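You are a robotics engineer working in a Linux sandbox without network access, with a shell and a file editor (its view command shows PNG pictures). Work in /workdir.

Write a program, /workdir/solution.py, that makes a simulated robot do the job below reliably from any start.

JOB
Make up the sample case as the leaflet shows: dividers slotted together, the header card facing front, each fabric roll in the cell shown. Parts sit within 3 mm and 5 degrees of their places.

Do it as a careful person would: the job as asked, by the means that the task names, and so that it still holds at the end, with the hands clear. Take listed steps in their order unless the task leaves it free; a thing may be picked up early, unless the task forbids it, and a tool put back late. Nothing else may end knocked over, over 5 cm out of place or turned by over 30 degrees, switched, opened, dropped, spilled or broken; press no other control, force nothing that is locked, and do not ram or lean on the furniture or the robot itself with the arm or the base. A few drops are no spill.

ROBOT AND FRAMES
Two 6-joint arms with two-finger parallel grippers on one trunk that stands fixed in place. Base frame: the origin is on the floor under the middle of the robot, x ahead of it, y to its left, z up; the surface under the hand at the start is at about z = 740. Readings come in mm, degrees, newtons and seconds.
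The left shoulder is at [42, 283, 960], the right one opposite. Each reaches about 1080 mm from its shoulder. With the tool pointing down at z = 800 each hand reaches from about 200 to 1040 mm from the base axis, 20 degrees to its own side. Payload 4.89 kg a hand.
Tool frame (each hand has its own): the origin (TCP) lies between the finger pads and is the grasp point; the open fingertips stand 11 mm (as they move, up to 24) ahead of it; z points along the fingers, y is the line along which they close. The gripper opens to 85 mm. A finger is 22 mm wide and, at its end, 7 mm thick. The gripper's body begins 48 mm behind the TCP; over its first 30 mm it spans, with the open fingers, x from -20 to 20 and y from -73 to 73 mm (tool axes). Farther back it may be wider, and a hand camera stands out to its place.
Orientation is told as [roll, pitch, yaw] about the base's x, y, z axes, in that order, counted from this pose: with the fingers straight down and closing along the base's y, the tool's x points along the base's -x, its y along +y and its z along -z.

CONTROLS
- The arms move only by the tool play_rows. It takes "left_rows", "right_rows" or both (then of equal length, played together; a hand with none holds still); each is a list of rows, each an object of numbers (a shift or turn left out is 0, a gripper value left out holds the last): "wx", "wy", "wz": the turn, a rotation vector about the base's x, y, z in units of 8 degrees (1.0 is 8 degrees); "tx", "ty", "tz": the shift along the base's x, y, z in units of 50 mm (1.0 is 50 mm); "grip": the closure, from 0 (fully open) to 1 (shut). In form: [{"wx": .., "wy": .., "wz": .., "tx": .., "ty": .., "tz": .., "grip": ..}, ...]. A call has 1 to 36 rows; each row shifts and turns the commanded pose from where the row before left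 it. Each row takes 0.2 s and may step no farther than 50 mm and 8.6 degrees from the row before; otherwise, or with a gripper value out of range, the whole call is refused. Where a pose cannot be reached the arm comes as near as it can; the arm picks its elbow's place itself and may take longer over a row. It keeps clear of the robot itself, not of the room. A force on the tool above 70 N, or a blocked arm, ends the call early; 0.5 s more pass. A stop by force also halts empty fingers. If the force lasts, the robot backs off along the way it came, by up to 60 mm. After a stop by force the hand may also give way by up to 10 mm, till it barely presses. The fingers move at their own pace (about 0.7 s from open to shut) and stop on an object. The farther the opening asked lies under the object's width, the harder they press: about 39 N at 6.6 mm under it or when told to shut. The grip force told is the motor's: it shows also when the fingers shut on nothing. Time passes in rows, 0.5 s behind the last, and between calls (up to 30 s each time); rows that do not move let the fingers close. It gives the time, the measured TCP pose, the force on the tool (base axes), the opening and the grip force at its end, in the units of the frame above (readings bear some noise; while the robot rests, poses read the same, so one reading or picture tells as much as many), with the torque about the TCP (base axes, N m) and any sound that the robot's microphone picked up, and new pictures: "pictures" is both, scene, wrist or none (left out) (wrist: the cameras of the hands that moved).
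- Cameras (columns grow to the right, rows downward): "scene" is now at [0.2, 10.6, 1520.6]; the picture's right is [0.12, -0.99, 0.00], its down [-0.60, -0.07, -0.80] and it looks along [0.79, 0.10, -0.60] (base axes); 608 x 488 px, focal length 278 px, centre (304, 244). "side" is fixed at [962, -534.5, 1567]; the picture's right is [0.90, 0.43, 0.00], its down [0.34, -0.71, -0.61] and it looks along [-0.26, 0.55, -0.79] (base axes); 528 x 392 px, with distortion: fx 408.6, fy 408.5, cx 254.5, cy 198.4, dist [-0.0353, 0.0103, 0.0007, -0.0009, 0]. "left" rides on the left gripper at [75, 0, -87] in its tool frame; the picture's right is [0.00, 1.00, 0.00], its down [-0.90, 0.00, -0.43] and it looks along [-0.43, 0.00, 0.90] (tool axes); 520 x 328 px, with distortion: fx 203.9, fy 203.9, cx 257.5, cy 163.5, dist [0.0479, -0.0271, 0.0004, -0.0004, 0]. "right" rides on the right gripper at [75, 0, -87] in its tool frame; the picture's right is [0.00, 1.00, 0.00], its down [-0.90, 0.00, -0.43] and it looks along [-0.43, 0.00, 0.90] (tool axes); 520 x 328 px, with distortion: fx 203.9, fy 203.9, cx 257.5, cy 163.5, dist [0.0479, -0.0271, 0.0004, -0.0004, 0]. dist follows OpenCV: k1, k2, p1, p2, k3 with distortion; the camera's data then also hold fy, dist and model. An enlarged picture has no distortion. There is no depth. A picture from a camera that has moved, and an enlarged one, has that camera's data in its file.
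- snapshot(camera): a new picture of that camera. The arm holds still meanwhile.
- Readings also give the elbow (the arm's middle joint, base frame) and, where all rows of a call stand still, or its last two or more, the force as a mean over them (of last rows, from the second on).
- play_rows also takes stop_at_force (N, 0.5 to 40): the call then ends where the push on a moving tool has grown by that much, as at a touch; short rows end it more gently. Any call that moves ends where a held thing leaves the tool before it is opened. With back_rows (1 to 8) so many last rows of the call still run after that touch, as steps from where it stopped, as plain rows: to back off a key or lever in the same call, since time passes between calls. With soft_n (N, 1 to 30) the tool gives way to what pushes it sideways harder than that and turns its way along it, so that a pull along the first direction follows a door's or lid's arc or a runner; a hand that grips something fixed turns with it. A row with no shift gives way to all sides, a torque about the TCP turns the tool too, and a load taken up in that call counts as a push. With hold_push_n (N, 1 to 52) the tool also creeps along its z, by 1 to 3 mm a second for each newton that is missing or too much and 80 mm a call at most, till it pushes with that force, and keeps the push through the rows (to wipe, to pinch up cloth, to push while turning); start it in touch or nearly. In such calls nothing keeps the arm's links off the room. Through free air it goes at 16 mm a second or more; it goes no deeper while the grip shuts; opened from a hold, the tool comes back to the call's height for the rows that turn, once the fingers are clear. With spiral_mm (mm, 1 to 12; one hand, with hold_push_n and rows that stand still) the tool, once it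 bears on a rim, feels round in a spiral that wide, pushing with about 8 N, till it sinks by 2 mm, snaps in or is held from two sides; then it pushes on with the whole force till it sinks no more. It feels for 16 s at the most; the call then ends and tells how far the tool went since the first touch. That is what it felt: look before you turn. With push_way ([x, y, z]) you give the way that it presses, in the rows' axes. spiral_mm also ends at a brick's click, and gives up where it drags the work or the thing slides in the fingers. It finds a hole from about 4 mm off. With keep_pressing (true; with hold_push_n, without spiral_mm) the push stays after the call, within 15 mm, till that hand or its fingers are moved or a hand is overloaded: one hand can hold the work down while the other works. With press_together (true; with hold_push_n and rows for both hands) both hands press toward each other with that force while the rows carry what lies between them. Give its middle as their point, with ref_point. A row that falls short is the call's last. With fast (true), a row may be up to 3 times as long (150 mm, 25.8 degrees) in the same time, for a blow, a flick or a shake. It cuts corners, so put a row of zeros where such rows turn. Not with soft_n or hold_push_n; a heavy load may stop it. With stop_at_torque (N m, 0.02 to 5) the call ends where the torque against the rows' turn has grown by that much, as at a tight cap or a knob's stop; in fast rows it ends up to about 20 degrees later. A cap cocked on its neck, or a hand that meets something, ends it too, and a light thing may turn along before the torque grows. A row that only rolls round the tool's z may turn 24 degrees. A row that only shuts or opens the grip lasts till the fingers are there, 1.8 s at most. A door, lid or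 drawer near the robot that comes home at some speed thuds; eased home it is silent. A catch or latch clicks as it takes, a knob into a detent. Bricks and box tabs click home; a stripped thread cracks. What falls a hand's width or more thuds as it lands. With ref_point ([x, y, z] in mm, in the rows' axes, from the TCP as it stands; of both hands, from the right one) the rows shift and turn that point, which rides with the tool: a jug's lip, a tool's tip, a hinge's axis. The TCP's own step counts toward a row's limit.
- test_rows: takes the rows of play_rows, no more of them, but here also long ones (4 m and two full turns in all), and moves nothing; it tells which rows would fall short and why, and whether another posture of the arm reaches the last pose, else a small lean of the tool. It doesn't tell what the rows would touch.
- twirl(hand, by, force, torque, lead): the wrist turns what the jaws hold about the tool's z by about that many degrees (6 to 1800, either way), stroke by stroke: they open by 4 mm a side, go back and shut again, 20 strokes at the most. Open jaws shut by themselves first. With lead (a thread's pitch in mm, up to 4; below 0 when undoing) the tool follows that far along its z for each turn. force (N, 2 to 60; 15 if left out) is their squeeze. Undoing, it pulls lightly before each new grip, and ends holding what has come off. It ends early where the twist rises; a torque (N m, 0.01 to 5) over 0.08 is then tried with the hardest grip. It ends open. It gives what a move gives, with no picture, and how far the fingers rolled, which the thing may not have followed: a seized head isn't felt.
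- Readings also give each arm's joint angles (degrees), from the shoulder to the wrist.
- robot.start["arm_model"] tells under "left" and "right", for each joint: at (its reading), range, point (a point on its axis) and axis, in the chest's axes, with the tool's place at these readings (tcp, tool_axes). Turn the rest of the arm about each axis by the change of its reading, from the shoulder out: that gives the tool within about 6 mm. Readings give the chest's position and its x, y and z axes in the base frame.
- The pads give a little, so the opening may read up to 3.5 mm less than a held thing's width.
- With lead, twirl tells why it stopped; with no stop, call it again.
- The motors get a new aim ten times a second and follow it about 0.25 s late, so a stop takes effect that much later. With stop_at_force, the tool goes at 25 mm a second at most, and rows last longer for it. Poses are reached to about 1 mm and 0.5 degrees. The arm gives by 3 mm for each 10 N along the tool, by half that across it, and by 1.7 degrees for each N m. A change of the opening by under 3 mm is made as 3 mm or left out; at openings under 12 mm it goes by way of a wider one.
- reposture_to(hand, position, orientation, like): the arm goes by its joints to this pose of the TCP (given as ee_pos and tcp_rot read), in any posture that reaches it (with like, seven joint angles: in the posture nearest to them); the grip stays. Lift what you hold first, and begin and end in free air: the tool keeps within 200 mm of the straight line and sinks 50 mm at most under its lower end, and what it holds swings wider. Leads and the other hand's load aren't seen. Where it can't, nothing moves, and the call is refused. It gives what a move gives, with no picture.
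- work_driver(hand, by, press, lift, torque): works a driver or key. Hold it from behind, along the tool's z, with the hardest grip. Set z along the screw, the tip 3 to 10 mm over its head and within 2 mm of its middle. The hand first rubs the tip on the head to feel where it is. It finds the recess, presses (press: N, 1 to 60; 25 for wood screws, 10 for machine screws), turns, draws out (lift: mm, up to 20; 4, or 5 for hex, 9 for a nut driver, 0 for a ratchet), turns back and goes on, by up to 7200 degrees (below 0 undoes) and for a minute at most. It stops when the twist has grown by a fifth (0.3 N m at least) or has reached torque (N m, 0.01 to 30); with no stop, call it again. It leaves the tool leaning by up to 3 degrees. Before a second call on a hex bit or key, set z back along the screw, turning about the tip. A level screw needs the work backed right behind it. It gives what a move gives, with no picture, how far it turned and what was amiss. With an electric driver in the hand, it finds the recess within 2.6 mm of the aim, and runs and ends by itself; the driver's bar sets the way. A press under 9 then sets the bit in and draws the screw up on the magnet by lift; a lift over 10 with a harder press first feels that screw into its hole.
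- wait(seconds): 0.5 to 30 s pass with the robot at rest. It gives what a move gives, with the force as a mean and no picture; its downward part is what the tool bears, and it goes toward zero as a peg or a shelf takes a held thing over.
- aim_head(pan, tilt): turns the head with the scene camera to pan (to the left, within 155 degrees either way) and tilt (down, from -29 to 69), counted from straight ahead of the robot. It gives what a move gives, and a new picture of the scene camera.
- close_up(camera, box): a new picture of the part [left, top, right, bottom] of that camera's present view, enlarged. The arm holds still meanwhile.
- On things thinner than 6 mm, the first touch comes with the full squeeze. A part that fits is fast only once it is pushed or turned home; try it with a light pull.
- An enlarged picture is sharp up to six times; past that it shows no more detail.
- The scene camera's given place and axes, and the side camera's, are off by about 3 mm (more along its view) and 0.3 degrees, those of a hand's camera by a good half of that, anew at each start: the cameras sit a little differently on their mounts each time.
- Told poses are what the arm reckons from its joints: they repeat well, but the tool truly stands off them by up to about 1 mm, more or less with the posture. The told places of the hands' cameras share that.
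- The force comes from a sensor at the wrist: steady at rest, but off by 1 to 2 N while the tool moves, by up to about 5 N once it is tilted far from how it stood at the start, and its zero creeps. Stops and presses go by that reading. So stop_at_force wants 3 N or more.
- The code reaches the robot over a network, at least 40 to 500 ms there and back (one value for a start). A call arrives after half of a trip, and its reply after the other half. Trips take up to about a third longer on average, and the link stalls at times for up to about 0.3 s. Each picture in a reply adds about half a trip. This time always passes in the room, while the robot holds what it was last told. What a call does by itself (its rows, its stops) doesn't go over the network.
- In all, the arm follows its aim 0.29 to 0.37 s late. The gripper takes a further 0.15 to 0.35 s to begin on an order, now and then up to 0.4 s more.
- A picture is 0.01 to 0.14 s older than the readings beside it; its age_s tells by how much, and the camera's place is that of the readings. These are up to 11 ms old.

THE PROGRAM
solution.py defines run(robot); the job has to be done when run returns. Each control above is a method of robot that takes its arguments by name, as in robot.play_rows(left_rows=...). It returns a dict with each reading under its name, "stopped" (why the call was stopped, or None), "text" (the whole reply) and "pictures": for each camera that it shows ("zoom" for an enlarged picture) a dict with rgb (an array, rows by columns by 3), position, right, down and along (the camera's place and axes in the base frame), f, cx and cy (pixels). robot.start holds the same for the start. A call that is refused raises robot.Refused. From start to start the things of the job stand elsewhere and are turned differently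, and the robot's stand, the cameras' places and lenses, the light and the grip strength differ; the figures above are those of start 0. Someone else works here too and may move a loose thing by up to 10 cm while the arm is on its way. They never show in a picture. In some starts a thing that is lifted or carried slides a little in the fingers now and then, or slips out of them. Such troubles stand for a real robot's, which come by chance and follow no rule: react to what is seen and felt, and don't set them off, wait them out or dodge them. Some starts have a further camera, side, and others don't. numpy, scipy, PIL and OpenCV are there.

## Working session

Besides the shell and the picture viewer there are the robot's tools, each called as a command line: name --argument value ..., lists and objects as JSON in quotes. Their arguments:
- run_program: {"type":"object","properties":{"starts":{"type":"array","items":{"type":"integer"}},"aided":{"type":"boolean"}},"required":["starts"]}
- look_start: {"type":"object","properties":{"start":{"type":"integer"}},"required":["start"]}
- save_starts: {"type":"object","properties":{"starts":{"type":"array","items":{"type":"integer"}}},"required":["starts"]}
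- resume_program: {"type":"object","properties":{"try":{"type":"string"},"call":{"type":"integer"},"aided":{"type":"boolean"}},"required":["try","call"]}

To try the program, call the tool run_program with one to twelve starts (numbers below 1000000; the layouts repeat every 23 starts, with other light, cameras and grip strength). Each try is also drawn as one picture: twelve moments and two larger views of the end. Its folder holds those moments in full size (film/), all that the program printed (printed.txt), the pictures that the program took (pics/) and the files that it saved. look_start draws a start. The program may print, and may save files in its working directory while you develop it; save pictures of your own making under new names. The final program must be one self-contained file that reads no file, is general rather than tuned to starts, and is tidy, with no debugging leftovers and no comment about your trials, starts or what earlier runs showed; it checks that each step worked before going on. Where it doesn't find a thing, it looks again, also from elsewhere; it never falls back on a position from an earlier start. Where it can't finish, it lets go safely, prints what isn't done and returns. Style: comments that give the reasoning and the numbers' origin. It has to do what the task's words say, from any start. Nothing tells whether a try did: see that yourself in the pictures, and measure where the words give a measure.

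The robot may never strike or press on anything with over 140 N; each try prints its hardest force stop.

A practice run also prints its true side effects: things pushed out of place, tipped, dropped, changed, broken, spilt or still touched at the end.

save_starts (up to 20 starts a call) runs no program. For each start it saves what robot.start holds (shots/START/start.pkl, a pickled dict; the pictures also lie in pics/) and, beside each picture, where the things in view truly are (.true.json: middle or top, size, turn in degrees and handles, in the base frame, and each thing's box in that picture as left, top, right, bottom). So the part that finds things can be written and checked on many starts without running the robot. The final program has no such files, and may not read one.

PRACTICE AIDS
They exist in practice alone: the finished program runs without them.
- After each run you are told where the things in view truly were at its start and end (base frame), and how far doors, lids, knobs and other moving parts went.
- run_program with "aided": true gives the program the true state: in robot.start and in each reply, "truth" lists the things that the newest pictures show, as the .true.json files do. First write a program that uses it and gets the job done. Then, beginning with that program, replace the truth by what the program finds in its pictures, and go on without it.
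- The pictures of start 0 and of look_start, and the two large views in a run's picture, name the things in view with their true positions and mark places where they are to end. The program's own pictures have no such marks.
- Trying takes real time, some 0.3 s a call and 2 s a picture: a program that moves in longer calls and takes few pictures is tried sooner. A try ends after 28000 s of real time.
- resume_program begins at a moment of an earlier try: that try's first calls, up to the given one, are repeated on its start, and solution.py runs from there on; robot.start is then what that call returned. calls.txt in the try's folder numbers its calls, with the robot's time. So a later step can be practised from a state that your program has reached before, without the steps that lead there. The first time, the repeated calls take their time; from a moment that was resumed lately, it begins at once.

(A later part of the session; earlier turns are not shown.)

run_program --starts '[148,149,150,151,152,153,154,155,156,157,158,159]' --aided true

```text
start 148: the program ran to its end; ended at 562 s after 291 calls; force stops 0; side effects: none; picture: runs/055_start148/film.png
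truly, at the start (base frame, mm): sample case middle [821.0, 20.0, 769.0], turned -91.0 degrees; long divider middle [726.0, 236.0, 768.0], turned -89.0 degrees; cross divider middle [806.0, 237.0, 768.0], turned -89.0 degrees; long divider middle [766.0, 237.0, 768.0], turned -89.0 degrees; cross divider middle [846.0, 238.0, 768.0], turned -89.0 degrees; header card middle [884.0, 238.0, 810.0], turned -89.0 degrees; fabric roll middle [857.0, -221.0, 775.0], turned -87.0 degrees; fabric roll middle [932.0, -278.0, 775.0], turned -90.0 degrees; fabric roll middle [667.0, -62.0, 775.0], turned -14.0 degrees; fabric roll middle [985.0, -107.0, 775.0], turned 49.0 degrees; fabric roll middle [693.0, -209.0, 775.0], turned -116.0 degrees; fabric roll middle [1014.0, -178.0, 775.0], turned -121.0 degrees; fabric roll middle [734.0, -114.0, 775.0], turned 111.0 degrees; fabric roll middle [841.0, -332.0, 775.0], turned -108.0 degrees; fabric roll middle [818.0, -139.0, 775.0], turned -66.0 degrees; slotted block middle [806.0, 237.0, 750.0], turned -89.0 degrees
truly, at the end (base frame, mm): sample case middle [822.0, 20.0, 769.0], turned -91.0 degrees; long divider middle [840.0, 20.0, 767.0], turned -91.0 degrees; cross divider middle [817.0, -5.0, 767.0], turned 179.0 degrees; long divider middle [793.0, 20.0, 767.0], turned -91.0 degrees; cross divider middle [817.0, 46.0, 767.0], turned 179.0 degrees; header card middle [899.0, 20.0, 809.0], turned -91.0 degrees; fabric roll middle [864.0, 70.0, 782.0], turned -61.0 degrees; fabric roll middle [864.0, 20.0, 782.0], turned -59.0 degrees; fabric roll middle [863.0, -31.0, 782.0], turned -5.0 degrees; fabric roll middle [818.0, 71.0, 782.0], turned 69.0 degrees; fabric roll middle [817.0, 20.0, 782.0], turned -95.0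 degrees; fabric roll middle [815.0, -31.0, 782.0], turned -96.0 degrees; fabric roll middle [771.0, 71.0, 782.0], turned 125.0 degrees; fabric roll middle [768.0, 21.0, 782.0], turned -76.0 degrees; fabric roll middle [768.0, -30.0, 782.0], turned -47.0 degrees
The case is made up.
CHECK 012345678 {'long ': (0.7, 0), 'cross': (0.6, 0), 'heade': (1.4, 0), 'fabri': (2.0, 0)}

start 149: the program ran to its end; ended at 492 s after 283 calls; force stops 0; side effects: none; picture: runs/055_start149/film.png
truly, at the start (base frame, mm): sample case middle [768.0, 19.0, 769.0], turned -97.0 degrees; long divider middle [588.0, 241.0, 768.0], turned -87.0 degrees; cross divider middle [668.0, 245.0, 768.0], turned -87.0 degrees; long divider middle [628.0, 243.0, 768.0], turned -87.0 degrees; cross divider middle [708.0, 247.0, 768.0], turned -87.0 degrees; header card middle [745.0, 249.0, 810.0], turned -87.0 degrees; fabric roll middle [747.0, -197.0, 775.0], turned 164.0 degrees; fabric roll middle [865.0, -306.0, 775.0], turned -117.0 degrees; fabric roll middle [609.0, -120.0, 775.0], turned -109.0 degrees; fabric roll middle [838.0, -138.0, 775.0], turned -88.0 degrees; fabric roll middle [593.0, -285.0, 775.0], turned -100.0 degrees; fabric roll middle [828.0, -208.0, 775.0], turned -94.0 degrees; fabric roll middle [588.0, -207.0, 775.0], turned -102.0 degrees; fabric roll middle [672.0, -300.0, 775.0], turned -99.0 degrees; fabric roll middle [766.0, -127.0, 775.0], turned 31.0 degrees; slotted block middle [668.0, 245.0, 750.0], turned -87.0 degrees
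truly, at the end (base frame, mm): sample case middle [768.0, 19.0, 769.0], turned -97.0 degrees; long divider middle [787.0, 16.0, 767.0], turned -97.0 degrees; cross divider middle [760.0, -6.0, 767.0], turned 173.0 degrees; long divider middle [741.0, 22.0, 767.0], turned -97.0 degrees; cross divider middle [767.0, 45.0, 767.0], turned 173.0 degrees; header card middle [845.0, 11.0, 809.0], turned -97.0 degrees; fabric roll middle [816.0, 63.0, 782.0], turned 179.0 degrees; fabric roll middle [810.0, 13.0, 782.0], turned -92.0 degrees; fabric roll middle [802.0, -37.0, 782.0], turned -105.0 degrees; fabric roll middle [770.0, 70.0, 782.0], turned -75.0 degrees; fabric roll middle [763.0, 20.0, 782.0], turned -81.0 degrees; fabric roll middle [757.0, -32.0, 782.0], turned -76.0 degrees; fabric roll middle [724.0, 76.0, 782.0], turned -89.0 degrees; fabric roll middle [716.0, 25.0, 782.0], turned -79.0 degrees; fabric roll middle [710.0, -26.0, 782.0], turned 41.0 degrees
The case is made up.
CHECK 012345678 {'long ': (1.4, 0), 'cross': (0.9, 0), 'heade': (1.6, 0), 'fabri': (1.5, 0)}

start 150: the program ran to its end; ended at 508 s after 310 calls; force stops 0; side effects: none; picture: runs/055_start150/film.png
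truly, at the start (base frame, mm): sample case middle [855.0, -25.0, 769.0], turned -95.0 degrees; long divider middle [793.0, 187.0, 768.0], turned -103.0 degrees; cross divider middle [871.0, 170.0, 768.0], turned -103.0 degrees; long divider middle [832.0, 178.0, 768.0], turned -103.0 degrees; cross divider middle [910.0, 161.0, 768.0], turned -103.0 degrees; header card middle [946.0, 153.0, 810.0], turned -103.0 degrees; fabric roll middle [867.0, -258.0, 775.0], turned 93.0 degrees; fabric roll middle [1004.0, -248.0, 775.0], turned -118.0 degrees; fabric roll middle [777.0, -179.0, 775.0], turned -110.0 degrees; fabric roll middle [931.0, -165.0, 775.0], turned -91.0 degrees; fabric roll middle [721.0, -308.0, 775.0], turned -72.0 degrees; fabric roll middle [936.0, -265.0, 775.0], turned -79.0 degrees; fabric roll middle [702.0, -213.0, 775.0], turned 128.0 degrees; fabric roll middle [964.0, -355.0, 775.0], turned -57.0 degrees; fabric roll middle [850.0, -158.0, 775.0], turned -95.0 degrees; slotted block middle [871.0, 170.0, 750.0], turned -103.0 degrees
truly, at the end (base frame, mm): sample case middle [822.0, -32.0, 769.0], turned -83.0 degrees; long divider middle [841.0, -30.0, 767.0], turned -83.0 degrees; cross divider middle [821.0, -58.0, 767.0], turned -173.0 degrees; long divider middle [794.0, -35.0, 767.0], turned -83.0 degrees; cross divider middle [814.0, -8.0, 767.0], turned -173.0 degrees; header card middle [899.0, -23.0, 809.0], turned -83.0 degrees; fabric roll middle [857.0, 23.0, 782.0], turned 128.0 degrees; fabric roll middle [864.0, -28.0, 782.0], turned -81.0 degrees; fabric roll middle [869.0, -77.0, 782.0], turned -84.0 degrees; fabric roll middle [810.0, 17.0, 782.0], turned -60.0 degrees; fabric roll middle [817.0, -33.0,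 782.0], turned -35.0 degrees; fabric roll middle [823.0, -84.0, 782.0], turned -42.0 degrees; fabric roll middle [765.0, 11.0, 782.0], turned 156.0 degrees; fabric roll middle [771.0, -39.0, 782.0], turned -14.0 degrees; fabric roll middle [776.0, -89.0, 782.0], turned -66.0 degrees
The case is made up.
TROUBLE the fingers met the top of a roll 
CHECK 012345678 {'long ': (0.7, 0), 'cross': (0.9, 0), 'heade': (0.9, 0), 'fabri': (1.5, 0)}

start 151: the program ran to its end; ended at 515 s after 292 calls; force stops 0; side effects: none; picture: runs/055_start151/film.png
truly, at the start (base frame, mm): sample case middle [823.0, 11.0, 769.0], turned -84.0 degrees; long divider middle [748.0, 224.0, 768.0], turned -105.0 degrees; cross divider middle [825.0, 203.0, 768.0], turned -105.0 degrees; long divider middle [787.0, 213.0, 768.0], turned -105.0 degrees; cross divider middle [864.0, 192.0, 768.0], turned -105.0 degrees; header card middle [900.0, 183.0, 810.0], turned -105.0 degrees; fabric roll middle [865.0, -230.0, 775.0], turned -86.0 degrees; fabric roll middle [1041.0, -216.0, 775.0], turned -111.0 degrees; fabric roll middle [772.0, -146.0, 775.0], turned -173.0 degrees; fabric roll middle [973.0, -70.0, 775.0], turned 12.0 degrees; fabric roll middle [750.0, -330.0, 775.0], turned 3.0 degrees; fabric roll middle [927.0, -236.0, 775.0], turned -76.0 degrees; fabric roll middle [706.0, -141.0, 775.0], turned -125.0 degrees; fabric roll middle [839.0, -330.0, 775.0], turned -128.0 degrees; fabric roll middle [927.0, -152.0, 775.0], turned -66.0 degrees; slotted block middle [825.0, 203.0, 750.0], turned -105.0 degrees
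truly, at the end (base frame, mm): sample case middle [823.0, 12.0, 769.0], turned -84.0 degrees; long divider middle [842.0, 14.0, 767.0], turned -84.0 degrees; cross divider middle [821.0, -14.0, 767.0], turned -174.0 degrees; long divider middle [795.0, 9.0, 767.0], turned -84.0 degrees; cross divider middle [815.0, 37.0, 767.0], turned -174.0 degrees; header card middle [899.0, 21.0, 809.0], turned -84.0 degrees; fabric roll middle [858.0, 67.0, 782.0], turned -53.0 degrees; fabric roll middle [864.0, 17.0, 782.0], turned -76.0 degrees; fabric roll middle [871.0, -34.0, 782.0], turned -148.0 degrees; fabric roll middle [812.0, 61.0, 782.0], turned -3.0 degrees; fabric roll middle [817.0, 12.0, 782.0], turned 42.0 degrees; fabric roll middle [824.0, -40.0, 782.0], turned -42.0 degrees; fabric roll middle [766.0, 56.0, 782.0], turned -103.0 degrees; fabric roll middle [771.0, 6.0, 782.0], turned -88.0 degrees; fabric roll middle [776.0, -45.0, 782.0], turned -37.0 degrees
The case is made up.
CHECK 012345678 {'long ': (0.6, 0), 'cross': (0.4, 0), 'heade': (1.2, 0), 'fabri': (1.4, 0)}

start 152: the program ran to its end; ended at 815 s after 388 calls; force stops 0; side effects: none; picture: runs/055_start152/film.png
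truly, at the start (base frame, mm): sample case middle [874.0, 62.0, 769.0], turned -108.0 degrees; long divider middle [808.0, 276.0, 768.0], turned -97.0 degrees; cross divider middle [887.0, 266.0, 768.0], turned -97.0 degrees; long divider middle [848.0, 271.0, 768.0], turned -97.0 degrees; cross divider middle [927.0, 260.0, 768.0], turned -97.0 degrees; header card middle [964.0, 256.0, 810.0], turned -97.0 degrees; fabric roll middle [859.0, -169.0, 775.0], turned -128.0 degrees; fabric roll middle [826.0, -314.0, 775.0], turned 25.0 degrees; fabric roll middle [722.0, -16.0, 775.0], turned -125.0 degrees; fabric roll middle [974.0, -87.0, 775.0], turned -95.0 degrees; fabric roll middle [672.0, -144.0, 775.0], turned -76.0 degrees; fabric roll middle [950.0, -190.0, 775.0], turned -123.0 degrees; fabric roll middle [773.0, -175.0, 775.0], turned -90.0 degrees; fabric roll middle [748.0, -267.0, 775.0], turned -79.0 degrees; fabric roll middle [790.0, -90.0, 775.0], turned -106.0 degrees; slotted block middle [887.0, 266.0, 750.0], turned -97.0 degrees
truly, at the end (base frame, mm): sample case middle [852.0, 54.0, 769.0], turned -84.0 degrees; long divider middle [871.0, 56.0, 767.0], turned -84.0 degrees; cross divider middle [850.0, 28.0, 767.0], turned -174.0 degrees; long divider middle [824.0, 51.0, 767.0], turned -84.0 degrees; cross divider middle [844.0, 79.0, 767.0], turned -174.0 degrees; header card middle [929.0, 62.0, 809.0], turned -84.0 degrees; fabric roll middle [887.0, 109.0, 782.0], turned -100.0 degrees; fabric roll middle [893.0, 57.0, 782.0], turned 63.0 degrees; fabric roll middle [898.0, 7.0, 782.0], turned -110.0 degrees; fabric roll middle [842.0, 104.0, 782.0], turned -71.0 degrees; fabric roll middle [846.0, 53.0, 782.0], turned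 -54.0 degrees; fabric roll middle [851.0, 2.0, 782.0], turned -87.0 degrees; fabric roll middle [794.0, 99.0, 782.0], turned -64.0 degrees; fabric roll middle [799.0, 49.0, 782.0], turned -46.0 degrees; fabric roll middle [804.0, -2.0, 782.0], turned -85.0 degrees
The case is made up.
DROP left [936.1 186.9 953.6   0.   24.7  86.7] from [940.9 267.4 878.1] 3.5 stopped in row 5 (left hand): the
TROUBLE the left hand lost what it held 
STRAY 0.87 [935.73 260.65 810.57] [ 0.14  0.99 -0.  ] [-0.09  0.01  1.  ]
DROP left [941.5 268.3 903.   -0.1  25.   82. ] from [941.3 268.2 878.1] 1.6 None None
TROUBLE the left hand lost what it held 
STRAY 0.74 [937.61 260.25 810.64] [ 0.14  0.99 -0.  ] [-0.05  0.01  1.  ]
DROP right [946.9 -67.9 964.9   0.  -28.3  22.8] from [963.8 -91.3 813.8] 3.4 stopped in row 5 (right hand): t
TROUBLE the right hand lost what it held 
DROP right [883.1 -83.3 906.3  -0.6 -28.   32.7] from [ 941.1 -193.4  814.7] 3.4 stopped in row 6 (right hand)
TROUBLE the right hand lost what it held 
CHECK 012345678 {'long ': (0.6, 0), 'cross': (0.4, 0), 'heade': (0.7, 0), 'fabri': (1.6, 0)}

start 153: the program ran to its end; ended at 516 s after 290 calls; force stops 0; side effects: none; picture: runs/055_start153/film.png
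truly, at the start (base frame, mm): sample case middle [795.0, 113.0, 769.0], turned -92.0 degrees; long divider middle [716.0, 313.0, 768.0], turned -87.0 degrees; cross divider middle [796.0, 317.0, 768.0], turned -87.0 degrees; long divider middle [756.0, 315.0, 768.0], turned -87.0 degrees; cross divider middle [836.0, 319.0, 768.0], turned -87.0 degrees; header card middle [873.0, 320.0, 810.0], turned -87.0 degrees; fabric roll middle [766.0, -127.0, 775.0], turned -61.0 degrees; fabric roll middle [857.0, -193.0, 775.0], turned -101.0 degrees; fabric roll middle [674.0, -53.0, 775.0], turned -106.0 degrees; fabric roll middle [837.0, -20.0, 775.0], turned -158.0 degrees; fabric roll middle [584.0, -73.0, 775.0], turned -111.0 degrees; fabric roll middle [834.0, -83.0, 775.0], turned 4.0 degrees; fabric roll middle [557.0, 4.0, 775.0], turned -92.0 degrees; fabric roll middle [652.0, -178.0, 775.0], turned -62.0 degrees; fabric roll middle [757.0, -15.0, 775.0], turned -97.0 degrees; slotted block middle [796.0, 317.0, 750.0], turned -87.0 degrees
truly, at the end (base frame, mm): sample case middle [796.0, 114.0, 769.0], turned -91.0 degrees; long divider middle [815.0, 113.0, 767.0], turned -91.0 degrees; cross divider middle [791.0, 88.0, 767.0], turned 179.0 degrees; long divider middle [768.0, 114.0, 767.0], turned -91.0 degrees; cross divider middle [792.0, 139.0, 767.0], turned 179.0 degrees; header card middle [873.0, 113.0, 809.0], turned -91.0 degrees; fabric roll middle [839.0, 164.0, 782.0], turned -45.0 degrees; fabric roll middle [838.0, 113.0, 782.0], turned -78.0 degrees; fabric roll middle [838.0, 61.0, 782.0], turned -99.0 degrees; fabric roll middle [792.0, 163.0, 782.0], turned -176.0 degrees; fabric roll middle [791.0, 113.0, 782.0], turned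 -106.0 degrees; fabric roll middle [790.0, 62.0, 782.0], turned 19.0 degrees; fabric roll middle [745.0, 165.0, 782.0], turned -94.0 degrees; fabric roll middle [744.0, 113.0, 782.0], turned -45.0 degrees; fabric roll middle [743.0, 63.0, 782.0], turned -88.0 degrees
The case is made up.
CHECK 012345678 {'long ': (0.8, 0), 'cross': (0.8, 0), 'heade': (0.6, 0), 'fabri': (2.1, 0)}

start 154: the program ran to its end; ended at 528 s after 318 calls; force stops 0; side effects: none; picture: runs/055_start154/film.png
truly, at the start (base frame, mm): sample case middle [851.0, 157.0, 769.0], turned -105.0 degrees; long divider middle [676.0, 355.0, 768.0], turned -63.0 degrees; cross divider middle [747.0, 392.0, 768.0], turned -63.0 degrees; long divider middle [711.0, 374.0, 768.0], turned -63.0 degrees; cross divider middle [783.0, 410.0, 768.0], turned -63.0 degrees; header card middle [816.0, 427.0, 810.0], turned -63.0 degrees; fabric roll middle [794.0, -84.0, 775.0], turned -97.0 degrees; fabric roll middle [931.0, -142.0, 775.0], turned 155.0 degrees; fabric roll middle [687.0, 76.0, 775.0], turned -109.0 degrees; fabric roll middle [894.0, -1.0, 775.0], turned -90.0 degrees; fabric roll middle [713.0, -157.0, 775.0], turned -97.0 degrees; fabric roll middle [897.0, -66.0, 775.0], turned -65.0 degrees; fabric roll middle [617.0, 17.0, 775.0], turned -63.0 degrees; fabric roll middle [791.0, -171.0, 775.0], turned 131.0 degrees; fabric roll middle [738.0, -17.0, 775.0], turned 104.0 degrees; slotted block middle [747.0, 392.0, 750.0], turned -63.0 degrees
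truly, at the end (base frame, mm): sample case middle [830.0, 149.0, 769.0], turned -87.0 degrees; long divider middle [849.0, 150.0, 767.0], turned -87.0 degrees; cross divider middle [827.0, 124.0, 767.0], turned -177.0 degrees; long divider middle [802.0, 148.0, 767.0], turned -87.0 degrees; cross divider middle [824.0, 175.0, 767.0], turned -177.0 degrees; header card middle [907.0, 154.0, 809.0], turned -88.0 degrees; fabric roll middle [869.0, 202.0, 782.0], turned -66.0 degrees; fabric roll middle [871.0, 151.0, 782.0], turned 180.0 degrees; fabric roll middle [874.0, 101.0, 782.0], turned -104.0 degrees; fabric roll middle [822.0, 200.0, 782.0], turned -104.0 degrees; fabric roll middle [825.0, 148.0, 782.0], turned -76.0 degrees; fabric roll middle [826.0, 98.0, 782.0], turned -46.0 degrees; fabric roll middle [775.0, 197.0, 782.0], turned -56.0 degrees; fabric roll middle [778.0, 147.0, 782.0], turned 155.0 degrees; fabric roll middle [779.0, 96.0, 782.0], turned 116.0 degrees
The case is made up.
DROP right [811.4   8.9 904.3   0.1 -28.   31.1] from [784.1 -89.7 814.5] 3.1 stopped in row 5 (right hand): t
TROUBLE the right hand lost what it held 
CHECK 012345678 {'long ': (0.7, 0), 'cross': (1.0, 0), 'heade': (1.1, 0), 'fabri': (1.9, 0)}

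start 155: the program ran to its end; ended at 458 s after 278 calls; force stops 0; side effects: none; picture: runs/055_start155/film.png
truly, at the start (base frame, mm): sample case middle [824.0, -31.0, 769.0], turned -83.0 degrees; long divider middle [782.0, 164.0, 768.0], turned -77.0 degrees; cross divider middle [860.0, 182.0, 768.0], turned -77.0 degrees; long divider middle [821.0, 173.0, 768.0], turned -77.0 degrees; cross divider middle [899.0, 191.0, 768.0], turned -77.0 degrees; header card middle [935.0, 199.0, 810.0], turned -77.0 degrees; fabric roll middle [857.0, -265.0, 775.0], turned -99.0 degrees; fabric roll middle [930.0, -386.0, 775.0], turned -93.0 degrees; fabric roll middle [687.0, -123.0, 775.0], turned -84.0 degrees; fabric roll middle [968.0, -166.0, 775.0], turned -73.0 degrees; fabric roll middle [713.0, -261.0, 775.0], turned -85.0 degrees; fabric roll middle [953.0, -248.0, 775.0], turned 101.0 degrees; fabric roll middle [764.0, -192.0, 775.0], turned -62.0 degrees; fabric roll middle [866.0, -331.0, 775.0], turned -92.0 degrees; fabric roll middle [897.0, -183.0, 775.0], turned -79.0 degrees
truly, at the end (base frame, mm): sample case middle [824.0, -31.0, 769.0], turned -83.0 degrees; long divider middle [843.0, -28.0, 767.0], turned -83.0 degrees; cross divider middle [822.0, -57.0, 767.0], turned -173.0 degrees; long divider middle [796.0, -34.0, 767.0], turned -83.0 degrees; cross divider middle [817.0, -6.0, 767.0], turned -173.0 degrees; header card middle [901.0, -20.0, 809.0], turned -83.0 degrees; fabric roll middle [860.0, 24.0, 782.0], turned -62.0 degrees; fabric roll middle [866.0, -26.0, 782.0], turned -48.0 degrees; fabric roll middle [872.0, -77.0, 782.0], turned -62.0 degrees; fabric roll middle [812.0, 18.0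, 782.0], turned -41.0 degrees; fabric roll middle [820.0, -32.0, 782.0], turned -51.0 degrees; fabric roll middle [825.0, -82.0, 782.0], turned 138.0 degrees; fabric roll middle [767.0, 12.0, 782.0], turned -33.0 degrees; fabric roll middle [772.0, -38.0, 782.0], turned -50.0 degrees; fabric roll middle [778.0, -89.0, 782.0], turned -47.0 degrees
The case is made up.
CHECK 012345678 {'long ': (1.0, 0), 'cross': (1.1, 0), 'heade': (1.8, 0), 'fabri': (1.5, 0)}

start 156: the program ran to its end; ended at 500 s after 303 calls; force stops 0; side effects: none; picture: runs/055_start156/film.png
truly, at the start (base frame, mm): sample case middle [843.0, 126.0, 769.0], turned 93.0 degrees; long divider middle [795.0, 342.0, 768.0], turned -97.0 degrees; cross divider middle [875.0, 332.0, 768.0], turned -97.0 degrees; long divider middle [835.0, 337.0, 768.0], turned -97.0 degrees; cross divider middle [914.0, 328.0, 768.0], turned -97.0 degrees; header card middle [951.0, 323.0, 810.0], turned -97.0 degrees; fabric roll middle [796.0, -132.0, 775.0], turned 13.0 degrees; fabric roll middle [892.0, -210.0, 775.0], turned -67.0 degrees; fabric roll middle [636.0, 85.0, 775.0], turned -119.0 degrees; fabric roll middle [912.0, -41.0, 775.0], turned -132.0 degrees; fabric roll middle [634.0, -56.0, 775.0], turned -107.0 degrees; fabric roll middle [889.0, -132.0, 775.0], turned -127.0 degrees; fabric roll middle [705.0, -88.0, 775.0], turned -90.0 degrees; fabric roll middle [803.0, -219.0, 775.0], turned -123.0 degrees; fabric roll middle [832.0, -26.0, 775.0], turned -87.0 degrees
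truly, at the end (base frame, mm): sample case middle [785.0, 116.0, 769.0], turned -62.0 degrees; long divider middle [802.0, 125.0, 767.0], turned -62.0 degrees; cross divider middle [793.0, 92.0, 767.0], turned -152.0 degrees; long divider middle [760.0, 103.0, 767.0], turned -62.0 degrees; cross divider middle [769.0, 137.0, 767.0], turned -152.0 degrees; header card middle [853.0, 152.0, 809.0], turned -62.0 degrees; fabric roll middle [798.0, 180.0, 782.0], turned 59.0 degrees; fabric roll middle [822.0, 136.0, 782.0], turned -13.0 degrees; fabric roll middle [846.0, 90.0, 782.0], turned -91.0 degrees; fabric roll middle [756.0, 158.0, 782.0], turned -88.0 degrees; fabric roll middle [780.0, 114.0, 782.0], turned -72.0 degrees; fabric roll middle [804.0, 69.0, 782.0], turned -81.0 degrees; fabric roll middle [715.0, 137.0, 782.0], turned -49.0 degrees; fabric roll middle [739.0, 91.0, 782.0], turned -70.0 degrees; fabric roll middle [763.0, 46.0, 782.0], turned -46.0 degrees
The case is made up.
CHECK 012345678 {'long ': (0.7, 0), 'cross': (1.0, 0), 'heade': (0.5, 0), 'fabri': (0.9, 0)}

start 157: the program ran to its end; ended at 508 s after 299 calls; force stops 0; side effects: none; picture: runs/055_start157/film.png
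truly, at the start (base frame, mm): sample case middle [831.0, 51.0, 769.0], turned -98.0 degrees; long divider middle [663.0, 281.0, 768.0], turned -96.0 degrees; cross divider middle [742.0, 272.0, 768.0], turned -96.0 degrees; long divider middle [703.0, 276.0, 768.0], turned -96.0 degrees; cross divider middle [782.0, 267.0, 768.0], turned -96.0 degrees; header card middle [819.0, 263.0, 810.0], turned -96.0 degrees; fabric roll middle [849.0, -173.0, 775.0], turned -76.0 degrees; fabric roll middle [991.0, -266.0, 775.0], turned -74.0 degrees; fabric roll middle [721.0, -111.0, 775.0], turned -97.0 degrees; fabric roll middle [990.0, -14.0, 775.0], turned -108.0 degrees; fabric roll middle [745.0, -242.0, 775.0], turned -122.0 degrees; fabric roll middle [934.0, -136.0, 775.0], turned -89.0 degrees; fabric roll middle [780.0, -117.0, 775.0], turned -88.0 degrees; fabric roll middle [867.0, -275.0, 775.0], turned 0.0 degrees; fabric roll middle [842.0, -110.0, 775.0], turned -93.0 degrees; slotted block middle [742.0, 272.0, 750.0], turned -96.0 degrees
truly, at the end (base frame, mm): sample case middle [831.0, 51.0, 769.0], turned -93.0 degrees; long divider middle [850.0, 50.0, 767.0], turned -93.0 degrees; cross divider middle [825.0, 25.0, 767.0], turned 177.0 degrees; long divider middle [803.0, 52.0, 767.0], turned -93.0 degrees; cross divider middle [828.0, 76.0, 767.0], turned 177.0 degrees; header card middle [908.0, 48.0, 809.0], turned -93.0 degrees; fabric roll middle [876.0, 99.0, 782.0], turned -63.0 degrees; fabric roll middle [874.0, 49.0, 782.0], turned -47.0 degrees; fabric roll middle [870.0, -2.0, 782.0], turned -85.0 degrees; fabric roll middle [829.0, 102.0, 782.0], turned -85.0 degrees; fabric roll middle [826.0, 50.0, 782.0], turned -99.0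 degrees; fabric roll middle [823.0, -1.0, 782.0], turned -69.0 degrees; fabric roll middle [782.0, 103.0, 782.0], turned -74.0 degrees; fabric roll middle [779.0, 54.0, 782.0], turned 28.0 degrees; fabric roll middle [776.0, 2.0, 782.0], turned -80.0 degrees
The case is made up.
TROUBLE the fingers met the top of a roll 
CHECK 012345678 {'long ': (0.7, 0), 'cross': (1.0, 0), 'heade': (1.1, 0), 'fabri': (1.7, 0)}

start 158: the program ran to its end; ended at 497 s after 291 calls; force stops 0; side effects: none; picture: runs/055_start158/film.png
truly, at the start (base frame, mm): sample case middle [764.0, 74.0, 769.0], turned -96.0 degrees; long divider middle [681.0, 298.0, 768.0], turned -104.0 degrees; cross divider middle [759.0, 278.0, 768.0], turned -104.0 degrees; long divider middle [720.0, 288.0, 768.0], turned -104.0 degrees; cross divider middle [797.0, 268.0, 768.0], turned -104.0 degrees; header card middle [833.0, 259.0, 810.0], turned -104.0 degrees; fabric roll middle [800.0, -169.0, 775.0], turned -95.0 degrees; fabric roll middle [872.0, -256.0, 775.0], turned -127.0 degrees; fabric roll middle [635.0, -72.0, 775.0], turned -82.0 degrees; fabric roll middle [908.0, 19.0, 775.0], turned -66.0 degrees; fabric roll middle [667.0, -170.0, 775.0], turned 91.0 degrees; fabric roll middle [891.0, -168.0, 775.0], turned -82.0 degrees; fabric roll middle [737.0, -154.0, 775.0], turned -78.0 degrees; fabric roll middle [760.0, -256.0, 775.0], turned -119.0 degrees; fabric roll middle [848.0, -77.0, 775.0], turned -80.0 degrees; slotted block middle [759.0, 278.0, 750.0], turned -104.0 degrees
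truly, at the end (base frame, mm): sample case middle [764.0, 74.0, 769.0], turned -96.0 degrees; long divider middle [783.0, 72.0, 767.0], turned -96.0 degrees; cross divider middle [757.0, 49.0, 767.0], turned 174.0 degrees; long divider middle [736.0, 77.0, 767.0], turned -96.0 degrees; cross divider middle [762.0, 100.0, 767.0], turned 174.0 degrees; header card middle [841.0, 67.0, 809.0], turned -96.0 degrees; fabric roll middle [810.0, 120.0, 782.0], turned -82.0 degrees; fabric roll middle [806.0, 69.0, 782.0], turned -104.0 degrees; fabric roll middle [800.0, 19.0, 782.0], turned -79.0 degrees; fabric roll middle [763.0, 124.0, 782.0], turned -119.0 degrees; fabric roll middle [758.0, 74.0, 782.0], turned 103.0 degrees; fabric roll middle [754.0, 24.0, 782.0], turned -65.0 degrees; fabric roll middle [717.0, 129.0, 782.0], turned -65.0 degrees; fabric roll middle [711.0, 80.0, 782.0], turned -98.0 degrees; fabric roll middle [707.0, 28.0, 782.0], turned -70.0 degrees
The case is made up.
CHECK 012345678 {'long ': (0.6, 0), 'cross': (0.7, 0), 'heade': (1.2, 0), 'fabri': (1.8, 0)}

start 159: the program ran to its end; ended at 527 s after 337 calls; force stops 0; side effects: none; picture: runs/055_start159/film.png
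truly, at the start (base frame, mm): sample case middle [842.0, 121.0, 769.0], turned -100.0 degrees; long divider middle [711.0, 382.0, 768.0], turned -111.0 degrees; cross divider middle [786.0, 353.0, 768.0], turned -111.0 degrees; long divider middle [748.0, 368.0, 768.0], turned -111.0 degrees; cross divider middle [823.0, 339.0, 768.0], turned -111.0 degrees; header card middle [858.0, 326.0, 810.0], turned -111.0 degrees; fabric roll middle [816.0, -106.0, 775.0], turned -81.0 degrees; fabric roll middle [985.0, -86.0, 775.0], turned -104.0 degrees; fabric roll middle [695.0, -21.0, 775.0], turned -141.0 degrees; fabric roll middle [906.0, -60.0, 775.0], turned -84.0 degrees; fabric roll middle [748.0, -264.0, 775.0], turned -13.0 degrees; fabric roll middle [878.0, -160.0, 775.0], turned -87.0 degrees; fabric roll middle [687.0, -152.0, 775.0], turned -66.0 degrees; fabric roll middle [839.0, -236.0, 775.0], turned -93.0 degrees; fabric roll middle [764.0, -27.0, 775.0], turned -100.0 degrees; slotted block middle [786.0, 353.0, 750.0], turned -111.0 degrees
truly, at the end (base frame, mm): sample case middle [842.0, 120.0, 769.0], turned -95.0 degrees; long divider middle [861.0, 119.0, 767.0], turned -95.0 degrees; cross divider middle [835.0, 96.0, 767.0], turned 175.0 degrees; long divider middle [814.0, 123.0, 767.0], turned -95.0 degrees; cross divider middle [840.0, 146.0, 767.0], turned 175.0 degrees; header card middle [919.0, 115.0, 809.0], turned -95.0 degrees; fabric roll middle [887.0, 168.0, 782.0], turned -68.0 degrees; fabric roll middle [883.0, 117.0, 782.0], turned -88.0 degrees; fabric roll middle [880.0, 67.0, 782.0], turned -138.0 degrees; fabric roll middle [841.0, 172.0, 782.0], turned -71.0 degrees; fabric roll middle [836.0, 121.0, 782.0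], turned 23.0 degrees; fabric roll middle [833.0, 70.0, 782.0], turned -68.0 degrees; fabric roll middle [794.0, 176.0, 782.0], turned -51.0 degrees; fabric roll middle [789.0, 124.0, 782.0], turned -71.0 degrees; fabric roll middle [786.0, 73.0, 782.0], turned -93.0 degrees
The case is made up.
DROP left [866.2 335.7 923.5   0.   24.8  69. ] from [866.1 335.5 878.7] 2.1 stopped in row 1 (left hand): the
TROUBLE the left hand lost what it held 
STRAY 0.9 [862.32 326.64 810.9 ] [0.36 0.93 0.  ] [-0. -0.  1.]
TROUBLE a roll is not where it was 
CHECK 012345678 {'long ': (0.8, 0), 'cross': (1.0, 0), 'heade': (1.8, 0), 'fabri': (1.6, 0)}
```

```bash
cd /workdir; for s in 150 157; do echo == $s; grep -B3 -A16 "met the top" runs/055_start$s/log.txt | cut -c1-170 | grep -vE "^(spots|fallen|leaflet)"; n=$(grep -A1 "met the top" runs/055_start$s/log.txt | tail -1 | awk '{print $2}'); sed -n "$((n-3)),$((n+1))p" runs/055_start$s/calls.txt | cut -c1-260; done
```

```text
== 150
CALL 192 step
plan 2 6.57
roll 2 right [  0.   -28.    18.48] fit [ -3.44 -13.76  -0.92] 0.88
TROUBLE the fingers met the top of a roll 
CALL 196 survey
rough 2 [ 765.25 -239.75  775.  ] 0.0 1.0
INSPECT 2 [ 766.95 -239.64  773.52] 0.04 0.88
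CALL 201 step
plan 2 6.57
roll 2 right [  0.   -28.    14.31] fit [ 0.19  0.01 -0.91] 0.94
held [0.32 0.14 1.09] 0.4 0.92
see_case [821.51 -31.88   6.82   0.33] [-0.62 -0.81 -0.16] support 0.97 371
inserted [-0.24  0.81  0.32  0.2   0.2  -0.52] [-0.9 -1.2 -0.4]
see_case [821.58 -31.92   6.77   0.36] [ 0.07 -0.03 -0.05] support 0.96 368
set 2 [-0.42  1.  ] 0.92 0.03
CALL 220 step
plan 4 6.57
193 322.6 s play_rows
194 322.7 s close_up
195 324.1 s play_rows
196 325.5 s play_rows
197 329.7 s play_rows
== 157
CALL 271 step
plan 8 6.57
roll 8 right [  0.   -28.    21.76] fit [-3.09  3.   -0.35] 0.92
TROUBLE the fingers met the top of a roll 
CALL 275 survey
rough 8 [794.   -77.25 775.  ] 0.0 1.0
INSPECT 8 [795.83 -78.2  773.24] 0.1 0.93
CALL 280 step
plan 8 6.57
roll 8 right [  0.   -28.    24.92] fit [-0.48  0.06 -0.53] 0.92
held [-0.26  0.51  0.63] 0.62 0.93
see_case [831.1   51.18  -2.73   0.24] [ 0.09 -1.2  -0.05] support 0.95 197
inserted [0.1  0.28 0.86 0.2  0.   0.03] [-1.4 -0.7  3.5]
see_case [830.9   51.03  -2.69   0.19] [-0.2  -0.15  0.04] support 0.85 164
set 8 [0.28 0.35] 0.92 0.04
CALL 295 step
see_case [831.63  51.21  -2.76   0.08] [ 0.73  0.18 -0.08] support 0.99 273
272 455.0 s play_rows
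273 455.1 s close_up
274 456.4 s play_rows
275 458.0 s play_rows
276 462.7 s play_rows
```

```bash
cd /workdir; rm -rf src_v3; cp -r src src_v3; python3 final.py; cp solution.py final_v1.py; ls runs/055_start148 | grep -v -E "pkl|sav"
```

```text
2352 lines
unused ['_', '__add__', '__getitem__', '__init__', '__len__', 'run']
calls.txt
film
film.png
log.txt
pics
printed.txt
solution.py
```

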